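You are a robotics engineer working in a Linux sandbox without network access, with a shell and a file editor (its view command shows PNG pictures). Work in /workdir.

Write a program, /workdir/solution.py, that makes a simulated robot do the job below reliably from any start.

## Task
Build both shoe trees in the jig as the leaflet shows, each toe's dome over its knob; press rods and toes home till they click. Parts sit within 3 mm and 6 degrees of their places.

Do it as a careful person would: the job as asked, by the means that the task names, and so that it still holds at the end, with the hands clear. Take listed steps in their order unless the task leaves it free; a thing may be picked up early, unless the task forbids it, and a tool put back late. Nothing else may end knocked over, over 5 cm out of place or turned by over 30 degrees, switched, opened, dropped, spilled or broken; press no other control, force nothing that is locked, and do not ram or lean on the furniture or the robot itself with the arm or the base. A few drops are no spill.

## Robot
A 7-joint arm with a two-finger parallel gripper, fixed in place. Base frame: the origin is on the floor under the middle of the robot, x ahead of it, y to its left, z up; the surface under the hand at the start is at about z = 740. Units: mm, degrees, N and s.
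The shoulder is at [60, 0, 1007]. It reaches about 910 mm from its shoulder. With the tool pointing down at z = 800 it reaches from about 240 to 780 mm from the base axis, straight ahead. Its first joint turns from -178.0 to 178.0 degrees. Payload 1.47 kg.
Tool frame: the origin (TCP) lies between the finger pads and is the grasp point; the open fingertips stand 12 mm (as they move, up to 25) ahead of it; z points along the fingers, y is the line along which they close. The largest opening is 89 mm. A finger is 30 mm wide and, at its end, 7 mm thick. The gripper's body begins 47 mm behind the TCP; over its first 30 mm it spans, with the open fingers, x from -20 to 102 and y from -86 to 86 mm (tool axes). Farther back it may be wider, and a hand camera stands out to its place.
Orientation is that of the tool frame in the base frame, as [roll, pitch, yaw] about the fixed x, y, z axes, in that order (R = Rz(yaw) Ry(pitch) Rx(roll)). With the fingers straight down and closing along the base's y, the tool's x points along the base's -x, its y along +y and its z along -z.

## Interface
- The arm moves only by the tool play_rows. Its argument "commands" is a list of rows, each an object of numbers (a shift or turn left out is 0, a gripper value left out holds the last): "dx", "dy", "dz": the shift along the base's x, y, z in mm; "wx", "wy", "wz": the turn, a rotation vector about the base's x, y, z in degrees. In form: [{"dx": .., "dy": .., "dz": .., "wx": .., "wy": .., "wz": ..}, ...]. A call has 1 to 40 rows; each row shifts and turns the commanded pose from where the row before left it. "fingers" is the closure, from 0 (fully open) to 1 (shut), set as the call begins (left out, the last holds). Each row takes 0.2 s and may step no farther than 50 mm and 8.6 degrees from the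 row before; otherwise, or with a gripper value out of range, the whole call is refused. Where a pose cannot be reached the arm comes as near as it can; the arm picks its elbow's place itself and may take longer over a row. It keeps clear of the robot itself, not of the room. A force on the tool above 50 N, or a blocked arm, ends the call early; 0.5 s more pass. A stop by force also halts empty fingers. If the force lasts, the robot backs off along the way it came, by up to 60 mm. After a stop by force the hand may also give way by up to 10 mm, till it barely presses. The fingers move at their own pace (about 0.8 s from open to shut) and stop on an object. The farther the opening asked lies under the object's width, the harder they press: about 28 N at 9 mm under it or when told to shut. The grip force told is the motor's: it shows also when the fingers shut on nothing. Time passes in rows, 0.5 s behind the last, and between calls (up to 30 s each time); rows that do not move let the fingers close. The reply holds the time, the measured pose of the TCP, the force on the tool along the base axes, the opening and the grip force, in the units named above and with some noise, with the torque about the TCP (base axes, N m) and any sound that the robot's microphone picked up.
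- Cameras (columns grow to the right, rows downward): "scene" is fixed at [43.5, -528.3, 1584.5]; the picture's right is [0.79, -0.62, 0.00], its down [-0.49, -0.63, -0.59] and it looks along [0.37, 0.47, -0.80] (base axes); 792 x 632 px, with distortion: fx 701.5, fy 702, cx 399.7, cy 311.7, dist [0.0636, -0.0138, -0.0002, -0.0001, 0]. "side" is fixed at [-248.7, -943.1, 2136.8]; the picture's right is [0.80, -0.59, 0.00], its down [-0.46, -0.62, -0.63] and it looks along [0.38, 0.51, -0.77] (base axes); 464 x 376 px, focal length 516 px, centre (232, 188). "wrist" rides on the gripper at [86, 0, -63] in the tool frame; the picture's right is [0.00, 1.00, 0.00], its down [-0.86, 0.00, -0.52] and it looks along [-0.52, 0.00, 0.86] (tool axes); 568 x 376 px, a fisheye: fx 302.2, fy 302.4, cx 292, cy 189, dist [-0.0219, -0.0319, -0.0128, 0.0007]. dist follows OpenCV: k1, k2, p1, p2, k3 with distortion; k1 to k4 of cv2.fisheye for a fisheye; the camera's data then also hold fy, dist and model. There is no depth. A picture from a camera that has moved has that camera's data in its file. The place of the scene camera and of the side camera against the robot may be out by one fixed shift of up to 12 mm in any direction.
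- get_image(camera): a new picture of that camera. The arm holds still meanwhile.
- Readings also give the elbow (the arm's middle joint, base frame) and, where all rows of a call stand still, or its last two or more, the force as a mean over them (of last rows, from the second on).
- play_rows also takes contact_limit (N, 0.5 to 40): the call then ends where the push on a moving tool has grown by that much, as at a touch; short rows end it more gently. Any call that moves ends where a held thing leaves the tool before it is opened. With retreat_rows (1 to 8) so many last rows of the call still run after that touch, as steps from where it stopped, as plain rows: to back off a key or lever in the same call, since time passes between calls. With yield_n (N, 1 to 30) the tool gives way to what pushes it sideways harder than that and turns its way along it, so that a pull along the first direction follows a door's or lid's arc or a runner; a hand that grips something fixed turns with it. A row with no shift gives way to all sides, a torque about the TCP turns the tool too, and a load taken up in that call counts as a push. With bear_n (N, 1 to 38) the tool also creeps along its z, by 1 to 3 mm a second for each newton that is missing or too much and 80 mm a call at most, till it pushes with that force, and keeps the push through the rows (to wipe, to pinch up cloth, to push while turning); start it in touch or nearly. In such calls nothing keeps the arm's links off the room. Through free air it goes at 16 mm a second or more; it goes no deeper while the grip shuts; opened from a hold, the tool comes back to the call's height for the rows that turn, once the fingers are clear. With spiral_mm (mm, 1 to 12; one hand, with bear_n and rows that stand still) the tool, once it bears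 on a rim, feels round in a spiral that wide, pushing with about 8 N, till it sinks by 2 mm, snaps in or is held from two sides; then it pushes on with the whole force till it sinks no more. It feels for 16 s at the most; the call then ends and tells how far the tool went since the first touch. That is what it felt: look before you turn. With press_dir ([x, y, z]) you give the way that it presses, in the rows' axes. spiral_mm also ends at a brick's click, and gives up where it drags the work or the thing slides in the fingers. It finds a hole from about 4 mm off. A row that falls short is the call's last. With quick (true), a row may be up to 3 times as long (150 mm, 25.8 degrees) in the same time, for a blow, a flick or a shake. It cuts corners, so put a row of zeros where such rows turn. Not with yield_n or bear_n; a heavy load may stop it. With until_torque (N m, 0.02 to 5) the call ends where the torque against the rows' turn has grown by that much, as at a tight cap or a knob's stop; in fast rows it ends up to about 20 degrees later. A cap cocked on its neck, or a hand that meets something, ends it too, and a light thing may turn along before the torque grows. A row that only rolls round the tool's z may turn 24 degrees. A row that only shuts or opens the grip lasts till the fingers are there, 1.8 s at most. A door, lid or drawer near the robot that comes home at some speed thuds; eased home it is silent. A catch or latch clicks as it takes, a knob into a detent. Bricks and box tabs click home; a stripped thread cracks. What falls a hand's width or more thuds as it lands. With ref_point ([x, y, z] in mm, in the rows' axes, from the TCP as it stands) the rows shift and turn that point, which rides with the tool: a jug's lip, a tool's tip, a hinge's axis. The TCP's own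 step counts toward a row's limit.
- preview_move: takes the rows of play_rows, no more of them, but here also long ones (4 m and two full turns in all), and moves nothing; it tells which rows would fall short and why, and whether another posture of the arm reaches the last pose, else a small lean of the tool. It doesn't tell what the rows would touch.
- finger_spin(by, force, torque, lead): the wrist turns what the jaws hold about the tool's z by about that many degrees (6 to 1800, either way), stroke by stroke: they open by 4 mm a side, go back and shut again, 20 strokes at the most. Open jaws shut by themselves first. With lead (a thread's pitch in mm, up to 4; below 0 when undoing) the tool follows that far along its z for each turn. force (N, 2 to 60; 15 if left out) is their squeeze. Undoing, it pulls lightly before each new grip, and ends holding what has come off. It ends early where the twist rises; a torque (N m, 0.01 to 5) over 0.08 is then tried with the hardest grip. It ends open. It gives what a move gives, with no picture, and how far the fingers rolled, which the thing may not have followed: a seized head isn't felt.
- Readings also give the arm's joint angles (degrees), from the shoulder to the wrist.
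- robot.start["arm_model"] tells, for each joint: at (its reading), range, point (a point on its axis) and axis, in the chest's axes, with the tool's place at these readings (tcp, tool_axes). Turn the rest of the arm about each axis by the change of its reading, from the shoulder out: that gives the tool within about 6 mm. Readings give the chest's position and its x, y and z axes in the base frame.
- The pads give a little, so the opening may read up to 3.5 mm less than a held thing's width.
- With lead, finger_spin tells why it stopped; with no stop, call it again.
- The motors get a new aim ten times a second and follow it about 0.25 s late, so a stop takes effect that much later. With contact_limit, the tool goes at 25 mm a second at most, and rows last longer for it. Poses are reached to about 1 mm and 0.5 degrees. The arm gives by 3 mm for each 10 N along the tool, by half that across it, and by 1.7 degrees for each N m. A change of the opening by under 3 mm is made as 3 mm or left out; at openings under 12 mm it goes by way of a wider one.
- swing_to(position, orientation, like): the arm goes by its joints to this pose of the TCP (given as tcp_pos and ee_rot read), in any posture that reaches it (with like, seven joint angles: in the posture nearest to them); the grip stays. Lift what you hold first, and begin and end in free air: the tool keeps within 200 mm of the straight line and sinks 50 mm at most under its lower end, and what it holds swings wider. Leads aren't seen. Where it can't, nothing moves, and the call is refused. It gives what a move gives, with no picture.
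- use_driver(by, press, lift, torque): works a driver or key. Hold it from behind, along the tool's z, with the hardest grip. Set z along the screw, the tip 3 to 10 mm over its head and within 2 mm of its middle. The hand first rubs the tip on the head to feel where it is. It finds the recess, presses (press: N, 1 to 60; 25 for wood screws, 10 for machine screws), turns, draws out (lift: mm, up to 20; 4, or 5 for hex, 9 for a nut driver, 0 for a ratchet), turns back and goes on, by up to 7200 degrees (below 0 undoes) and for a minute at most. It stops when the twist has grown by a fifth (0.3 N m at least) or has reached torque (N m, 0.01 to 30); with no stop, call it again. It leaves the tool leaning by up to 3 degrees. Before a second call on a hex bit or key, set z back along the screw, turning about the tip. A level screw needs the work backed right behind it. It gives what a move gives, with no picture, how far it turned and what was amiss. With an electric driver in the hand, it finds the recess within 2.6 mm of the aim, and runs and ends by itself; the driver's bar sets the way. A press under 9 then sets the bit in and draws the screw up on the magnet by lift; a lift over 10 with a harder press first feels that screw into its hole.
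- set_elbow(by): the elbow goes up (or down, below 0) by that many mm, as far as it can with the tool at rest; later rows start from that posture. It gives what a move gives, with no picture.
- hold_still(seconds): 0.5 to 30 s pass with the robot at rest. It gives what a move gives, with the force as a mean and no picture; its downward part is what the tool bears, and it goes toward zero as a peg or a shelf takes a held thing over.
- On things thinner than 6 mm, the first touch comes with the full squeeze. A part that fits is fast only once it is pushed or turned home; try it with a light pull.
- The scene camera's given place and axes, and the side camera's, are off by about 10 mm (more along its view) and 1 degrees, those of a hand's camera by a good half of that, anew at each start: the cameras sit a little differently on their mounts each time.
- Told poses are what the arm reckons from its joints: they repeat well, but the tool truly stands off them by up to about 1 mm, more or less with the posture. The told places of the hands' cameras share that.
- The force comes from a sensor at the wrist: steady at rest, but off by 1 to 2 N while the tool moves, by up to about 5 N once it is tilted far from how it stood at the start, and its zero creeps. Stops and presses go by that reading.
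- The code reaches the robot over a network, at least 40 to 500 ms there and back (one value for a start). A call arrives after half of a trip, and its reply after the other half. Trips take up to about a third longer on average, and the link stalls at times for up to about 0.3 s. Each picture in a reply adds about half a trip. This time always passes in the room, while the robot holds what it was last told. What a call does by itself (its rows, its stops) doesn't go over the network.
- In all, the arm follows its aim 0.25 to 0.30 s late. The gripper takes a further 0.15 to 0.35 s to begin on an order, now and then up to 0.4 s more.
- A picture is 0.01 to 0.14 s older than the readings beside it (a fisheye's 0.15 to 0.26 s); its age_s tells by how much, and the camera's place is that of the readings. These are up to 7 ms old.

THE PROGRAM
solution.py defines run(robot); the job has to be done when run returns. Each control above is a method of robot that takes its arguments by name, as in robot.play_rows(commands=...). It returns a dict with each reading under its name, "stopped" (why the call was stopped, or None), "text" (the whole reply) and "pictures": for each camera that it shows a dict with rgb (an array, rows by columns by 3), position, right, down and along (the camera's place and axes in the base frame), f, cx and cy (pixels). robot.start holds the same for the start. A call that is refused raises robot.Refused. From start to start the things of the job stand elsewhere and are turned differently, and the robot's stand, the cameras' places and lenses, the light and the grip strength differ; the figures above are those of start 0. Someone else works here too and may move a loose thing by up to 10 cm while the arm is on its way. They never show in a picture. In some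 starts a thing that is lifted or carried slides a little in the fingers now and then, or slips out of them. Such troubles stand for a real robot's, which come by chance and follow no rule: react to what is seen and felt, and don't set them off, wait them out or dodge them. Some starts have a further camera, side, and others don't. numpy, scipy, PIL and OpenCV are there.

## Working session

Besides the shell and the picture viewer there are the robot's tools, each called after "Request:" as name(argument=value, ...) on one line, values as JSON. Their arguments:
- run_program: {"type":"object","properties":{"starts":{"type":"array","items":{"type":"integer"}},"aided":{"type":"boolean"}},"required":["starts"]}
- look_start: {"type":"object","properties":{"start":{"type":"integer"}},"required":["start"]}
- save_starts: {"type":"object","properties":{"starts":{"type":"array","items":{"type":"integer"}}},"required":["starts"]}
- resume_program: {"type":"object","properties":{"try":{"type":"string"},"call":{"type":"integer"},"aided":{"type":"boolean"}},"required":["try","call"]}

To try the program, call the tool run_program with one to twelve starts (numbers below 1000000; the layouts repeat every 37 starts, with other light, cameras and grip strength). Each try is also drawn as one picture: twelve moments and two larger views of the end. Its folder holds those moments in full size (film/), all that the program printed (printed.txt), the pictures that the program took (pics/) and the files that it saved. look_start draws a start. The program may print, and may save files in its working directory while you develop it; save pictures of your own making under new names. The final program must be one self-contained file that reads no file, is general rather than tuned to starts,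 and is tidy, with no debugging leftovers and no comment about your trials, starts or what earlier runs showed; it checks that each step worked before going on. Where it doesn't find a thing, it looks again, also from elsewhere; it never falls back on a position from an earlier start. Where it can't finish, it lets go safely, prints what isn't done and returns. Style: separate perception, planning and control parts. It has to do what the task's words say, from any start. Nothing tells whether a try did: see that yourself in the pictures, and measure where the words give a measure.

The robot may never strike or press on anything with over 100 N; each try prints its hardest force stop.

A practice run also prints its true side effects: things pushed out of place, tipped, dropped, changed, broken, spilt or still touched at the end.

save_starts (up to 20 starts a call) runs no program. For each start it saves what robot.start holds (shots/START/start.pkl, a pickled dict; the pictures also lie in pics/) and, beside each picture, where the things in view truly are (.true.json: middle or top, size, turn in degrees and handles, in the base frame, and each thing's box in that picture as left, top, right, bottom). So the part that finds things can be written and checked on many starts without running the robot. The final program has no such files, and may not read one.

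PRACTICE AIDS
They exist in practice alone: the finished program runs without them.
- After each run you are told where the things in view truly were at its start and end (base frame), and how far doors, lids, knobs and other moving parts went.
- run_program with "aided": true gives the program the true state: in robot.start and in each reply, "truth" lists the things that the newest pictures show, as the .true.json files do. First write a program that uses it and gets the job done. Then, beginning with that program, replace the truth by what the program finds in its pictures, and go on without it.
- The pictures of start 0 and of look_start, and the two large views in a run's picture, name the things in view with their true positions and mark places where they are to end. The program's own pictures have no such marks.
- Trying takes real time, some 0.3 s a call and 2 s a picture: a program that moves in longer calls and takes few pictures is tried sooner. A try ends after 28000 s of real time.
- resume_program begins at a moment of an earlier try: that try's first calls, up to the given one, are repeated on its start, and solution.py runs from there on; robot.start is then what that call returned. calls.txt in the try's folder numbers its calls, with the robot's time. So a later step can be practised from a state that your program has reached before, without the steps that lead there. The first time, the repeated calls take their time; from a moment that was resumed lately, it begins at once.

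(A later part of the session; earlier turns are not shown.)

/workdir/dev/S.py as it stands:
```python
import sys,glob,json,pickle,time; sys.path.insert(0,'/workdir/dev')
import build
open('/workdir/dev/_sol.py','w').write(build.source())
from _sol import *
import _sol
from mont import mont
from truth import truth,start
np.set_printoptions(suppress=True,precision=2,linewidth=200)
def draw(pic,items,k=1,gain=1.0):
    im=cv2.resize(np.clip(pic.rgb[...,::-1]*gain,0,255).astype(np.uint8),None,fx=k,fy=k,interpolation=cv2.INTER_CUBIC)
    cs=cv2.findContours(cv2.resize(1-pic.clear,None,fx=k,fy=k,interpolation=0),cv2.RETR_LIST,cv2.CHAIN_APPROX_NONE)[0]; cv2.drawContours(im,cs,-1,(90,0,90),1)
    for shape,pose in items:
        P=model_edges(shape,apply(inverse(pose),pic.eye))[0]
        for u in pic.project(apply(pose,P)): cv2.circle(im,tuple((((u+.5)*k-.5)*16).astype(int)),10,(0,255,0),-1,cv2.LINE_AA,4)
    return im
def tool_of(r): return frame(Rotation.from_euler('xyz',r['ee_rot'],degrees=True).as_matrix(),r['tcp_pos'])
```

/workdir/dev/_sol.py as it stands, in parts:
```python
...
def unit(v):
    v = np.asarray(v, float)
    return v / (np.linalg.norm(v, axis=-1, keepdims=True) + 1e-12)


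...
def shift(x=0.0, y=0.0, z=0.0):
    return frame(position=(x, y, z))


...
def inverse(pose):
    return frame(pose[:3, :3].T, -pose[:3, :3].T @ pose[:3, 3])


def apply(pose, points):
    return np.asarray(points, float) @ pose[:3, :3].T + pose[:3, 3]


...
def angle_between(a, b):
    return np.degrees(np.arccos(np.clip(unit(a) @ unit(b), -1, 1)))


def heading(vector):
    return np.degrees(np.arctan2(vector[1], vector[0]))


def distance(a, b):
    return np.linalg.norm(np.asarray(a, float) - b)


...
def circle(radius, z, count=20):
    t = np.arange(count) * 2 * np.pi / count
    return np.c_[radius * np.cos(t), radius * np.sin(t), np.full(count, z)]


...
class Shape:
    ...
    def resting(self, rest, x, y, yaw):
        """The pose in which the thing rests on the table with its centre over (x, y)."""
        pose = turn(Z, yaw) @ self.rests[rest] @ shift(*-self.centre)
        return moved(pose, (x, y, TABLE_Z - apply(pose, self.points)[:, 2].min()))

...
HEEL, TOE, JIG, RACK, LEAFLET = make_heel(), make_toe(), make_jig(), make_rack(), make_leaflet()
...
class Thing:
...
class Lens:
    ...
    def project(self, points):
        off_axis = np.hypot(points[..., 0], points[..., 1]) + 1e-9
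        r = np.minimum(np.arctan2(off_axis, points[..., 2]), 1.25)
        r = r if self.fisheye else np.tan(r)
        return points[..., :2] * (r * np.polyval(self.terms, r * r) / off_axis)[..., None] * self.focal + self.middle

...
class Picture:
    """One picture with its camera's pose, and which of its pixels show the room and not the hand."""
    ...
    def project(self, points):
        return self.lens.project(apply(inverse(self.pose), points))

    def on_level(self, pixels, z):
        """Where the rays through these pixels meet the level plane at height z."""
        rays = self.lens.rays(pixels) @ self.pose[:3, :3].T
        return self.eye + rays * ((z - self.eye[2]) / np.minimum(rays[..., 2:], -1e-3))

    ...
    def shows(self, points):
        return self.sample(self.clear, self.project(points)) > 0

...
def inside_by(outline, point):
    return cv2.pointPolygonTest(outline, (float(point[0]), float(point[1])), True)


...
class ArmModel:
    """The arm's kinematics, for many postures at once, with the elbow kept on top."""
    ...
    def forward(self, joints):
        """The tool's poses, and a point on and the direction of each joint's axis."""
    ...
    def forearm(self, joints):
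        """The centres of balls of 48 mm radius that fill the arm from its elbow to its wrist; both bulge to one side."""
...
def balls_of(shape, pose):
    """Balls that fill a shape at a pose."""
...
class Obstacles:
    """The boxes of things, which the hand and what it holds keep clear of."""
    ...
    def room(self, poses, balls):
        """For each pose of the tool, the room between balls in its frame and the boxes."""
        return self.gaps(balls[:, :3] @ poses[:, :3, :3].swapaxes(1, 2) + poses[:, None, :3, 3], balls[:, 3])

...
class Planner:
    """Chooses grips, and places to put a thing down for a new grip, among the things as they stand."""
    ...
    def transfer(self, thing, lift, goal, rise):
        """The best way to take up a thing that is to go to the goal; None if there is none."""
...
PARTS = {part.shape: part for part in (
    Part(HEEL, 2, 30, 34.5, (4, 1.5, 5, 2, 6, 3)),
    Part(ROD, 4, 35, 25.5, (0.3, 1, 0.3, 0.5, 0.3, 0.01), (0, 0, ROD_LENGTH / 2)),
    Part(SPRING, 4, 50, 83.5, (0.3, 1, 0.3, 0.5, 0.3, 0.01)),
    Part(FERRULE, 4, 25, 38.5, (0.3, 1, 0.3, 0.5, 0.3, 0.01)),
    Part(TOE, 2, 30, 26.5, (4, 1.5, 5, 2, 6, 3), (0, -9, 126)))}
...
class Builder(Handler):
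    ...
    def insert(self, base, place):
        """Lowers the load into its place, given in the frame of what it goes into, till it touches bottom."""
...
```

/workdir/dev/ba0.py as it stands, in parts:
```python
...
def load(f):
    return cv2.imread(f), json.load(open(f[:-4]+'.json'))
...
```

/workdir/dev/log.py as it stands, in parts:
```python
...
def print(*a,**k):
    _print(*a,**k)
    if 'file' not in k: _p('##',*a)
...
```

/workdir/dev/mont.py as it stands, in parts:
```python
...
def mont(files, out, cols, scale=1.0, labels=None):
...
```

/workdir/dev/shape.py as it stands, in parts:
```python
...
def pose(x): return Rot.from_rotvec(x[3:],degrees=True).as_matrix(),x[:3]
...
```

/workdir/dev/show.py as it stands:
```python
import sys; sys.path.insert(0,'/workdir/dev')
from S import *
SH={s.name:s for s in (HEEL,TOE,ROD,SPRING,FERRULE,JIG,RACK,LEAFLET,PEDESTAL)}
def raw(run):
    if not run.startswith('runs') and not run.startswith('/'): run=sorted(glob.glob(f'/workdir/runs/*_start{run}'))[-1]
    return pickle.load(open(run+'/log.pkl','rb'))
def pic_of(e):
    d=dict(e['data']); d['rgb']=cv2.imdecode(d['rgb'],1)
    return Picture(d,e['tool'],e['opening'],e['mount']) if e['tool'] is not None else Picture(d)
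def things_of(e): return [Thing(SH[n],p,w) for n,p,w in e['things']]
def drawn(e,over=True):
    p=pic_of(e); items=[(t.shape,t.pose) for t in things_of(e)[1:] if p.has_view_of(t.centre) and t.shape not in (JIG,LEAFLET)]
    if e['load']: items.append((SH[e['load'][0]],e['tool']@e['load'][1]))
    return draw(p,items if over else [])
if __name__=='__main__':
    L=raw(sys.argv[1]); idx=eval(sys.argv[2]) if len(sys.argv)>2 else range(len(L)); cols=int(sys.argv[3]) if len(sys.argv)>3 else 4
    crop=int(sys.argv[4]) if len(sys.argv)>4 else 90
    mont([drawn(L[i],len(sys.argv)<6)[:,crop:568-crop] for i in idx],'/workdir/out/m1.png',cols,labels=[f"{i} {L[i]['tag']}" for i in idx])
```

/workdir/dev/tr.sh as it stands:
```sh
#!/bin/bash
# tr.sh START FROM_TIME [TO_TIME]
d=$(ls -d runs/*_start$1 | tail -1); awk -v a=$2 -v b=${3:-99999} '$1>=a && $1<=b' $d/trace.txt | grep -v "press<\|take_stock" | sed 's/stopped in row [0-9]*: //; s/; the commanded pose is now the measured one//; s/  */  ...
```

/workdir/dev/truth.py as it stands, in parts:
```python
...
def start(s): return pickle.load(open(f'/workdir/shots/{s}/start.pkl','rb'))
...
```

```bash
cd /workdir && python3 dev/show.py 53 "[24,35]" 2 0 && cp out/m1.png out/a.png && python3 dev/show.py 54 "[24,40]" 2 0 && cp out/m1.png out/b.png && python3 - <<'E'
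import cv2,numpy as np
a,b=cv2.imread('/workdir/out/a.png'),cv2.imread('/workdir/out/b.png'); cv2.imwrite('/workdir/out/m1.png',np.vstack([a,b]))
E
cat > dev/t_rod.py <<'E'
# share of dropped poses for which there is a grip
import sys; sys.path.insert(0,'/workdir/dev')
from show import *
import random
st=pickle.load(open(sorted(glob.glob('/workdir/shots/*/start.pkl'))[0],'rb')); arm=ArmModel(st)
shape=SH[sys.argv[1]]; rng=np.random.default_rng(0); from _sol import PARTS
for s in sys.argv[2:]:
    L=raw(s); e=[e for e in L if sum(n=='heel' and w=='built in' for n,p,w in e['things'])==2][2]
    T=things_of(e); table=e['table']; jig=[t for t in T if t.shape is JIG][0]; rack=[t for t in T if t.shape is RACK][0]
    heel=[t for t in T if t.shape is HEEL][0]; goal=heel.pose@shift(14,0,{'rod':29,'spring':22.5,'ferrule':51}[shape.name])
    P=Planner(arm,Obstacles(T),table,[]); res=[]
    print(s,'jig',jig.pose[:2,3],'rack',apply(inverse(jig.pose),rack.centre),'leaflet',apply(inverse(jig.pose),[t for t in T if t.shape is LEAFLET][0].pose[:3,3]))
    while len(res)<30:
        c=rack.centre+(rng.uniform(0,1))*(heel.centre-rack.centre)+rng.normal(0,80,3)
        th=Thing(shape,shape.resting('lying',c[0],c[1],rng.uniform(0,360)))
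        if P.obstacles.room(th.pose[None],balls_of(shape,np.eye(4)))[0]<0 or inside_by(table,c)<10: continue
        tr=P.transfer(th,PARTS[shape].lift,goal,PARTS[shape].entry+12); res.append((apply(inverse(jig.pose),th.centre)[:2].round(),tr,distance(th.centre,arm.shoulder),P.obstacles.room(th.pose[None],balls_of(shape,np.eye(4)))[0]))
    print('  none',sum(r[1] is None for r in res),'final',sum(r[1] is not None and r[1].final for r in res),'cost',np.median([r[1].cost for r in res if r[1]]).round(1),' '.join(f'({r[0][0]:.0f},{r[0][1]:.0f} d{r[2]:.0f} r{r[3]:.0f})' for r in res if r[1] is None))
E
python3 dev/t_rod.py rod 53 54 52 46
```

```text
53 jig [495.11 353.91] rack [-269.47  -72.79   13.28] leaflet [ -92.12 -264.93   -0.26]
  none 30 final 0 cost nan (-112,-132 d758 r26) (-245,118 d596 r30) (-379,-110 d841 r10) (-205,50 d630 r9) (-168,-192 d826 r16) (-68,-200 d812 r9) (-154,-187 d818 r30) (-129,-121 d752 r13) (-258,-4 d696 r15) (-162,86 d584 r10) (-169,83 d589 r2) (-68,-111 d730 r5) (-250,103 d609 r7) (-159,-149 d785 r30) (-434,-236 d971 r30) (-345,-179 d880 r30) (-129,-114 d745 r11) (-398,-149 d881 r30) (70,-129 d736 r23) (14,129 d505 r30) (-110,-135 d760 r29) (-260,-142 d812 r6) (-38,-115 d729 r7) (-151,-160 d793 r24) (-213,1 d673 r21) (-350,140 d641 r30) (-144,-131 d764 r0) (-46,-81 d699 r10) (-172,66 d603 r5) (-147,171 d511 r30)
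54 jig [389.12 318.03] rack [-242.52 -108.22   13.35] leaflet [  31.63 -261.38    0.25]
  none 30 final 0 cost nan (-138,-133 d663 r6) (-90,-109 d633 r15) (-89,-126 d648 r27) (-102,-150 d671 r6) (-252,-226 d777 r26) (-207,98 d495 r23) (-135,-65 d602 r9) (-247,-2 d588 r6) (-253,70 d537 r30) (-207,78 d509 r24) (-139,-117 d649 r9) (-142,117 d456 r4) (-269,40 d566 r30) (-121,-145 d671 r30) (-303,-196 d770 r17) (-240,10 d576 r30) (-86,-122 d644 r19) (-54,-223 d733 r1) (-89,-113 d636 r4) (-278,96 d531 r30) (-85,-114 d637 r20) (-63,-78 d601 r2) (-237,45 d548 r30) (-162,-194 d723 r22) (-41,-210 d720 r10) (-346,38 d609 r19) (-125,-95 d627 r2) (-66,150 d412 r16) (-217,16 d561 r16) (-215,-22 d591 r6)
52 jig [424.09 353.81] rack [-311.84  -94.66   13.27] leaflet [ -56.46 -220.6    -0.5 ]
  none 30 final 0 cost nan (-135,-114 d690 r1) (-75,101 d491 r11) (-113,-130 d701 r1) (-198,-18 d623 r14) (-203,-23 d629 r24) (-157,71 d536 r9) (-120,74 d523 r14) (-288,46 d609 r30) (-156,102 d510 r7) (-192,96 d528 r11) (-184,-32 d630 r4) (-366,66 d636 r30) (-279,178 d511 r30) (-194,47 d568 r11) (-192,-42 d641 r14) (-213,21 d596 r27) (-167,-71 d659 r16) (-452,-234 d912 r30) (-246,44 d591 r30) (-186,-23 d623 r20) (-196,0 d607 r8) (-138,-18 d606 r3) (-278,139 d536 r30) (-273,1 d636 r30) (-155,-60 d646 r6) (-278,63 d590 r30) (-189,53 d561 r18) (-207,1 d610 r24) (-359,106 d604 r30) (-167,-114 d697 r16)
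46 jig [389.27 318.4 ] rack [-271.25   -6.16   12.8 ] leaflet [ 101.22 -213.37   -0.81]
  none 30 final 0 cost nan (-141,125 d450 r13) (-76,-94 d617 r30) (-180,157 d442 r23) (-272,119 d513 r25) (-399,-30 d688 r28) (-36,-82 d603 r1) (-171,145 d447 r14) (-216,96 d501 r23) (-160,19 d539 r9) (-199,-146 d691 r30) (-126,-172 d696 r1) (-292,64 d561 r10) (-143,-104 d639 r3) (-396,82 d611 r30) (-120,-78 d611 r7) (-210,119 d482 r30) (-142,-91 d627 r15) (-338,-163 d758 r15) (-211,-116 d669 r30) (-213,-183 d727 r30) (-267,-69 d650 r10) (-146,-56 d598 r13) (-210,100 d495 r29) (-269,-117 d690 r30) (-191,72 d508 r13) (-161,175 d422 r24) (-238,-81 d648 r0) (-101,120 d442 r11) (-127,-131 d659 r6) (-377,57 d615 r30)
numpy/_core/fromnumeric.py:3860: RuntimeWarning: Mean of empty slice.
  return _methods._mean(a, axis=axis, dtype=dtype,
numpy/_core/_methods.py:144: RuntimeWarning: invalid value encountered in scalar divide
  ret = ret.dtype.type(ret / rcount)
```

View /workdir/out/m1.png

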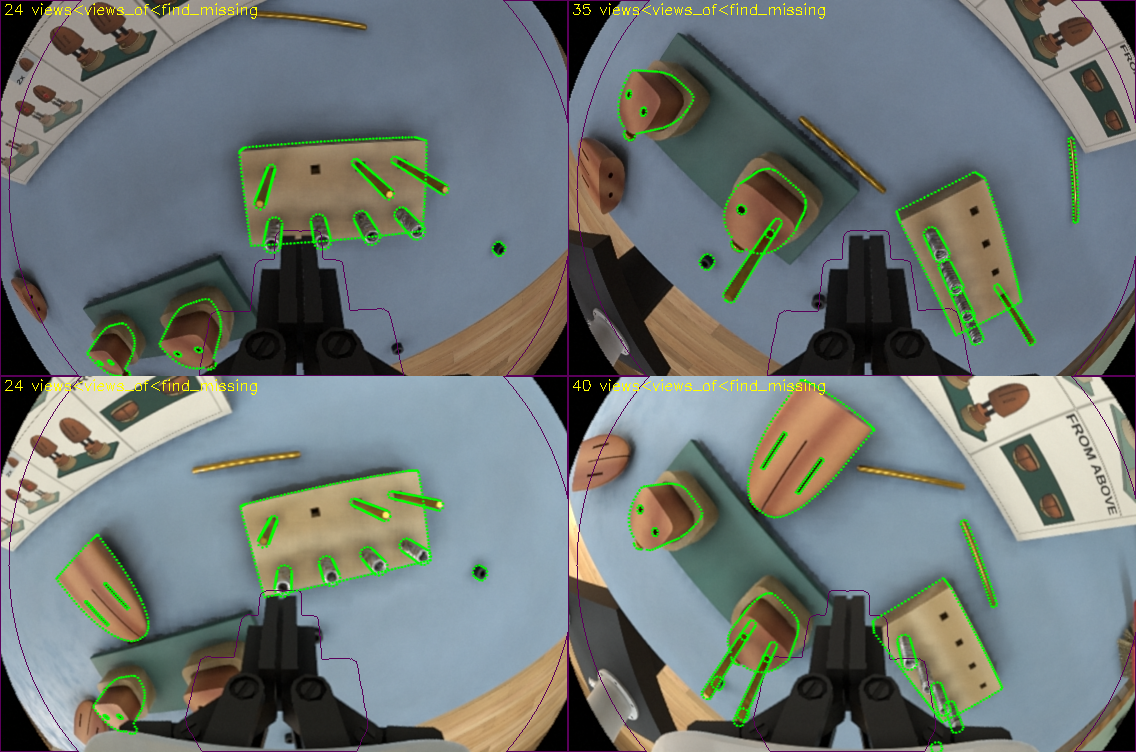

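```bash
cd /workdir && grep -n "blocked" runs/020_start42/trace.txt | head -3 | cut -c1-330; grep -n "blocked" runs/022_start54/trace.txt | cut -c1-260 | sed -n '1,3p;$p'; grep -c blocked runs/0*/trace.txt 2>/dev/null | grep -v ":0"; t=$(grep -m1 blocked runs/020_start42/trace.txt | cut -d' ' -f1); W=200 dev/tr.sh 42 $((t-25)) $((t+22)); awk -v t=$t 'NR<3' runs/020_start42/calls.txt
```

```text
249:740    travel<put_down [  6.6 622.4 947. ] F [-0.6 -0.5 -1.3] w 76.5 stopped in row 19: the arm was blocked (arm near the robot's body); the commanded pose is now the measured one 
2076:5142    release<put_down [122.3 534.8 815.5] F [-1.2 -1.7 -1.7] w 88.8 stopped in row 6: the arm was blocked (arm near the robot's body); the commanded pose is now the measured one  [109.  66. -10.  59. -39. 107. 137.]
2078:5148    travel<approach [123.8 534.2 814.9] F [-0.6 -1.5 -2.1] w 88.8 stopped in row 1: the arm was blocked (arm near the robot's body); the commanded pose is now the measured one  [109.  66. -10.  60. -39. 107. 137.]
2081:5150    feel<recover [123.7 534.4 816.3] F [-0.5 -2.  -2.2] w 88.8 stopped in row 3: the arm was blocked (arm near the robot's body); the commanded pose is now the measured one  [109.  66. -10.  60. -39. 107. 137.]
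2098:5158    travel<views [123.7 534.5 816.5] F [-0.6 -2.  -2.1] w 88.8 stopped in row 1: the arm was blocked (arm near the robot's body); the commanded pose is now the measured one  [109.  66. -11.  60. -39. 107. 137.]
runs/016_start1/trace.txt:3
runs/019_start22/trace.txt:1
runs/020_start42/trace.txt:1
runs/022_start54/trace.txt:12
717 #81 confirm<approach toe [ 0.3 -0.1 0.4 0.3 0.3 -0.2 0.1] 0.98 328
725 #82 confirm<take toe [ 0. 0.1 -0.1 -0.1 -0.2 0.1 0.1] 0.9 240
729 set_opening<grip [243. 280.9 771.6] F [-0.7 -0.6 3. ] w 76.5 
731 truth-est(tool) [ 0.1 -0. 0. ] tilt 103 103.3
731 #83 inspect<take toe [ 0. 0.6 0.4 -0.2 -0.3 0.2 0.1] 0.89 217
731 #83 inspect<take toe [ 0.1 0.6 0.3 -0.2 -0.2 0.2 0.1] 0.9 218
731 put_down [ 7.9 648.5 740. ] [-0. 0. 1.] z [ 0.8 0.5 -0.3]
740 travel<put_down [ 6.6 622.4 947. ] F [-0.6 -0.5 -1.3] w 76.5 the arm was blocked (arm near the robot's body) 
740 !travel the arm was held up on its way [ -3.9 642.3 826.1] [ 0.8 0.5 -0.3]
740 ## Trouble with a toe: the arm was held up on its way.
743 put_down [ 70.8 649.8 773.5] [-0. -1. -0.2] z [ 0.5 -0. -0.8]
749 truth-est(tool) [ 0.2 -0.9 -0. ] tilt 103 103.5
749 #84 inspect<put_down toe [-0. 0.1 0.1 0.1 -0.2 -0.1 0. ] 0.9 219
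749 #84 inspect<put_down toe [ 0. 0.1 0.1 0.1 -0.2 -0.1 0. ] 0.9 219
755 feel<put_down [ 13.7 649.2 773.2] F [ 0.1 0.2 -0.3] w 76.5 TOUCH 
760 ## Trouble with a toe: it cannot be built in as it is gripped.
762 approach toe [ 10.8 649.9 756.3] cost 5.3 final False w 77 z [ 0.6 0. -0.8]
1 1.8 s play_rows
2 6.5 s swing_to
```

```bash
cd /workdir && ls runs/020_start42 runs/020_start42/film runs/022_start54 | head -50; ls runs/020_start42/pics | head -5; ls runs/022_start54/pics | head -4; grep -h blocked runs/016_start1/trace.txt runs/019_start22/trace.txt | cut -c1-220; awk '$2>728 && $2<750' runs/020_start42/calls.txt; awk '$2>5136 && $2<5150' runs/022_start54/calls.txt
```

```text
runs/020_start42:
calls.txt
film
film.png
log.pkl
pics
printed.txt
solution.py
trace.txt

runs/020_start42/film:
00_0s.png
01_35s.png
02_74s.png
03_112s.png
04_166s.png
05_239s.png
06_335s.png
07_466s.png
08_643s.png
09_752s.png
10_891s.png
11_1020s.png

runs/022_start54:
calls.txt
film
film.png
log.pkl
pics
printed.txt
solution.py
trace.txt
000_scene.json
000_scene.png
000_side.json
000_side.png
000_wrist.json
000_scene.json
000_scene.png
000_side.json
000_side.png
555    feel<take [776.5  66.4 815.5] F [3.8 1.1 0.9] w 88.3 stopped in row 8: the arm was blocked (forearm on something outside); the commanded pose is now the measured one 
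581    feel<take [778.9  72.5 793.4] F [3.8 0.8 1.2] w 88.3 stopped in row 14: the arm was blocked (forearm on something outside); the commanded pose is now the measured one 
607    feel<take [778.6  76.5 794.1] F [4.  0.8 1.2] w 88.3 stopped in row 13: the arm was blocked (forearm on something outside); the commanded pose is now the measured one 
75    drag [147.2 676.1 807.5] F [-0.2  0.   0.9] w 0.0 stopped in row 30: the arm was blocked (hand on something outside); the commanded pose is now the measured one 
326 728.6 s play_rows
327 730.7 s play_rows
328 731.1 s get_image
329 740.5 s play_rows
330 743.3 s play_rows
331 749.2 s play_rows
332 749.6 s get_image
2605 5138.7 s play_rows
2606 5140.5 s play_rows
2607 5142.3 s play_rows
2608 5147.2 s play_rows
2609 5148.3 s play_rows
2610 5149.5 s play_rows
```

```bash
cd /workdir && python3 - <<'E'
import cv2,numpy as np
ims=[cv2.imread(p) for p in ('runs/020_start42/pics/000_side.png','runs/020_start42/film/09_752s.png','runs/022_start54/pics/000_side.png')]
print([i.shape for i in ims])
h=376; ims=[cv2.resize(i,(int(i.shape[1]*h/i.shape[0]),h)) for i in ims]
cv2.imwrite('out/m1.png',np.hstack(ims))
import json
for s in ('020_start42','022_start54'):
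    for c in ('scene','side'): print(s,c,json.load(open(f'runs/{s}/pics/000_{c}.json'))['position'])
E
```

```text
[(376, 464, 3), (400, 640, 3), (376, 464, 3)]
020_start42 scene [955.8, -273.9, 1484.3]
020_start42 side [53.9, 912.3, 1484.2]
022_start54 scene [-434.1, 726.5, 1662.4]
022_start54 side [520.6, -412.4, 1445.8]
```

View /workdir/out/m1.png

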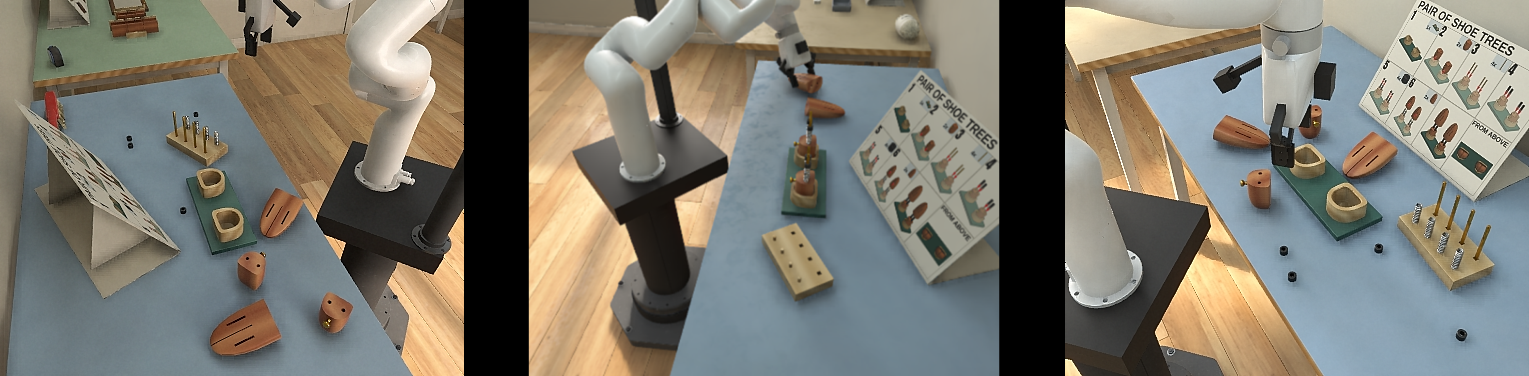

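```bash
cd /workdir && cat > /tmp/m.py <<'E'
import sys; sys.path.insert(0,'/workdir/dev')
from show import *
import os
def picj(base):
    d=json.load(open(base+'.json')); d['rgb']=cv2.imread(base+'.png')[...,::-1]; return d
d=picj('runs/020_start42/pics/000_side'); print({k:v for k,v in d.items() if k!='rgb'})
p=Picture(d); print(p.on_level(np.array([[432,240],[377,180],[412,238],[452,243]]),740))
ims=[];labels=[]
for f in sorted(glob.glob('shots/*/start.pkl'),key=lambda f:int(f.split('/')[1])):
    st=pickle.load(open(f,'rb')); s=f.split('/')[1]
    for c in st['pictures']:
        if c=='wrist': continue
        p=Picture(st['pictures'][c])
        pts=np.array([[-110,130,z] for z in (740,1000,1300)]+[[-110,-130,740]])
        if p.shows(pts[:2]).all() and angle_between(pts[1]-p.eye,p.pose[:3,2])<40:
            im=np.ascontiguousarray(p.rgb[...,::-1].astype(np.uint8))
            for u in p.project(pts): cv2.circle(im,tuple(u.astype(int)),3,(0,255,0),-1)
            ims.append(cv2.resize(im,(372,300))); labels.append(s+c)
print(labels); mont(ims[:12],'/workdir/out/m1.png',4,labels=labels[:12])
print([k for k in st], st['arm_model'].keys())
E
python3 /tmp/m.py
```

```text
{'position': [53.9, 912.3, 1484.2], 'right': [-0.8893, -0.4574, 0.0], 'down': [-0.3109, 0.6045, -0.7334], 'along': [0.3355, -0.6522, -0.6798], 'f': 392.5, 'cx': 232.0, 'cy': 188.0, 'age_s': 0.077}
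[[ -98.25  141.07  740.  ]
 [  68.78  -20.68  740.  ]
 [ -53.85  156.81  740.  ]
 [-142.51  128.83  740.  ]]
['0side', '2side', '5side', '7side', '9side', '10side', '12side', '16side', '19side', '21side', '28side', '29scene', '29side', '31side', '33side', '34side', '35side', '43side', '101side', '102side', '103side', '104side', '105scene', '106side', '107scene', '109side', '113side', '114scene', '114side', '115side', '116scene', '118side']
['stopped', 'text', 't', 'tcp_pos', 'ee_rot', 'ft_force', 'torque', 'gripper_width', 'finger_force', 'joint angles', 'elbow', 'chest position', 'chest axes', 'pictures', 'arm_model'] dict_keys(['at', 'range', 'point', 'axis', 'slides', 'tcp', 'tool_axes'])
```

View /workdir/out/m1.png

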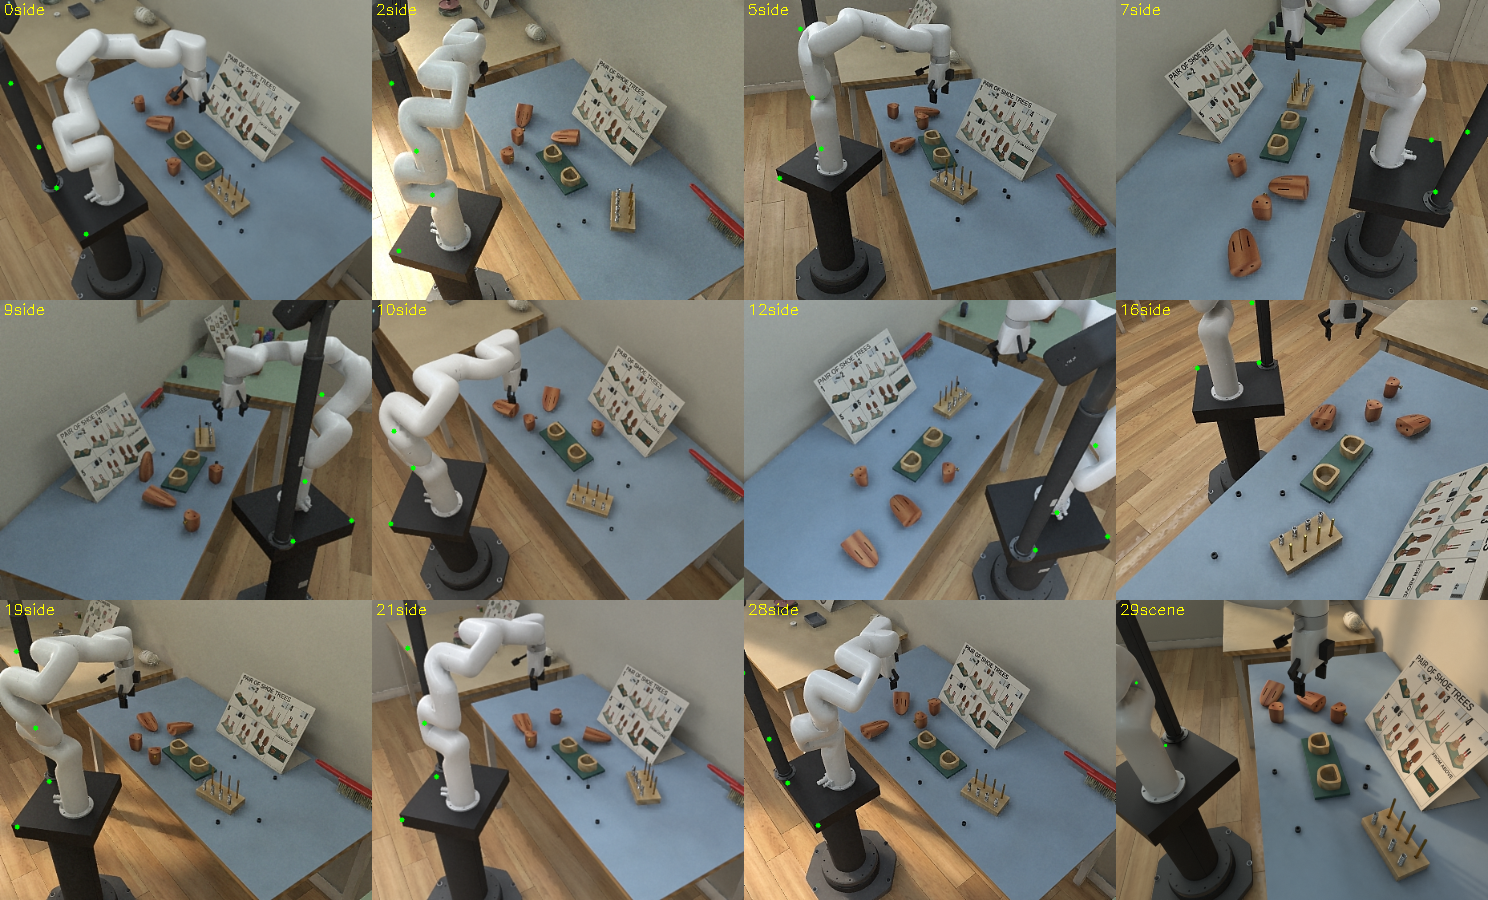

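```bash
cd /workdir && cat > /tmp/m.py <<'E'
import sys; sys.path.insert(0,'/workdir/dev')
from show import *
st=pickle.load(open('shots/0/start.pkl','rb')); arm=ArmModel(st)
# mast position from pixel of its foot in the montage (372x300 tiles)
for s,c,u in (('0','side',(52,187)),('7','side',(1436-1116,201)),('9','side',(282,541-300)),('12','side',(1026-744,550-300)),('16','side',(1267-1116,364-300)),('28','side',(782-744,777-600))):
    d=pickle.load(open(f'shots/{s}/start.pkl','rb'))['pictures'][c]; p=Picture(d); k=np.array(p.rgb.shape[1::-1])/(372,300); print(s,p.on_level(np.array(u)*k,745)[:2])
M=np.array([-105,152.])
for j in ([109,66,-10,59,-39,107,137],[114,32,0,95,-73,75,118],[100,66,0,59,-39,107,137],[100,30,0,95,0,60,0],[90,30,0,95,0,60,0],[100,-20,0,60,0,60,0],[80,59.8,-119.9,116.2,49.5,99.6,132]):
    c=arm.forearm(np.array(j,float))[0]; _,P,A=arm.forward(np.array(j,float)); P,A=P[0],A[0]
    d=np.linalg.norm(c[:,:2]-M,axis=1); 
    up=[P[0]+(P[3]-P[0])*t for t in (0,.25,.5,.75,1)]
    print(j,'fore',d.argmin(),d.min().round(),'upper',[round(np.linalg.norm(u[:2]-M)) for u in up],'hinge side',(A[3,:2]@unit(M-P[3,:2])).round(2),A[1].round(1),A[3].round(1))
E
python3 /tmp/m.py
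```

```text
0 [-122.15  140.68]
7 [-108.54  169.65]
9 [-97.74 169.44]
12 [-105.54  163.17]
16 [-90.01 163.85]
28 [-114.18  169.93]
[109, 66, -10, 59, -39, 107, 137] fore 14 147.0 upper [224, 166, 123, 115, 147] hinge side 0.73 [-0.9 -0.3  0. ] [-1.  -0.3 -0.2]
[114, 32, 0, 95, -73, 75, 118] fore 14 89.0 upper [224, 179, 138, 105, 89] hinge side 1.0 [-0.9 -0.4  0. ] [-0.9 -0.4 -0. ]
[100, 66, 0, 59, -39, 107, 137] fore 14 175.0 upper [224, 172, 140, 141, 175] hinge side 0.78 [-1.  -0.2  0. ] [-1.  -0.2 -0. ]
[100, 30, 0, 95, 0, 60, 0] fore 14 137.0 upper [224, 188, 159, 140, 137] hinge side 0.99 [-1.  -0.2  0. ] [-1.  -0.2 -0. ]
[90, 30, 0, 95, 0, 60, 0] fore 14 170.0 upper [224, 195, 174, 165, 170] hinge side 0.97 [-1. -0.  0.] [-1. -0. -0.]
[100, -20, 0, 60, 0, 60, 0] fore 15 147.0 upper [224, 234, 245, 256, 266] hinge side 0.51 [-1.  -0.2  0. ] [-1.  -0.2  0. ]
[80, 59.8, -119.9, 116.2, 49.5, 99.6, 132] fore 13 212.0 upper [224, 209, 212, 231, 263] hinge side -0.64 [-1.   0.2  0. ] [ 0.6  0.3 -0.7]
```

```bash
cd /workdir && python3 dev/show.py 43 "[172,173,329]" 3 60 x && cp out/m1.png out/a.png && python3 dev/show.py 53 "[799,800,802]" 3 60 x && python3 - <<'E'
import cv2,numpy as np
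a,b=cv2.imread('/workdir/out/a.png'),cv2.imread('/workdir/out/m1.png'); cv2.imwrite('/workdir/out/m1.png',np.vstack([a,b]))
E
cat > /tmp/m.py <<'E'
import sys; sys.path.insert(0,'/workdir/dev')
from show import *
B=[]
for f in glob.glob('shots/*/pics/*scene*.true.json'):
    T=json.load(open(f)); T=T['things'] if isinstance(T,dict) else T
    b=[(round(heading(np.array(t['centre'])-(60,0,0))),t['name'],f.split('/')[1]) for t in T if 'centre' in t and any(k in t['name'] for k in('heel','toe','ferrule'))]
    if b: B+= [max(b),min(b)]
B.sort(); print(B[:3],B[-8:])
E
python3 /tmp/m.py
```

```text
[(-66, 'spring ferrule', '105'), (-65, 'spring ferrule', '31'), (-63, 'spring ferrule', '102')] [(91, 'heel block', '114'), (91, 'heel block', '116'), (91, 'heel block', '3'), (91, 'heel block', '5'), (92, 'toe block', '103'), (92, 'toe block', '29'), (95, 'heel block', '14'), (97, 'toe block', '12')]
```

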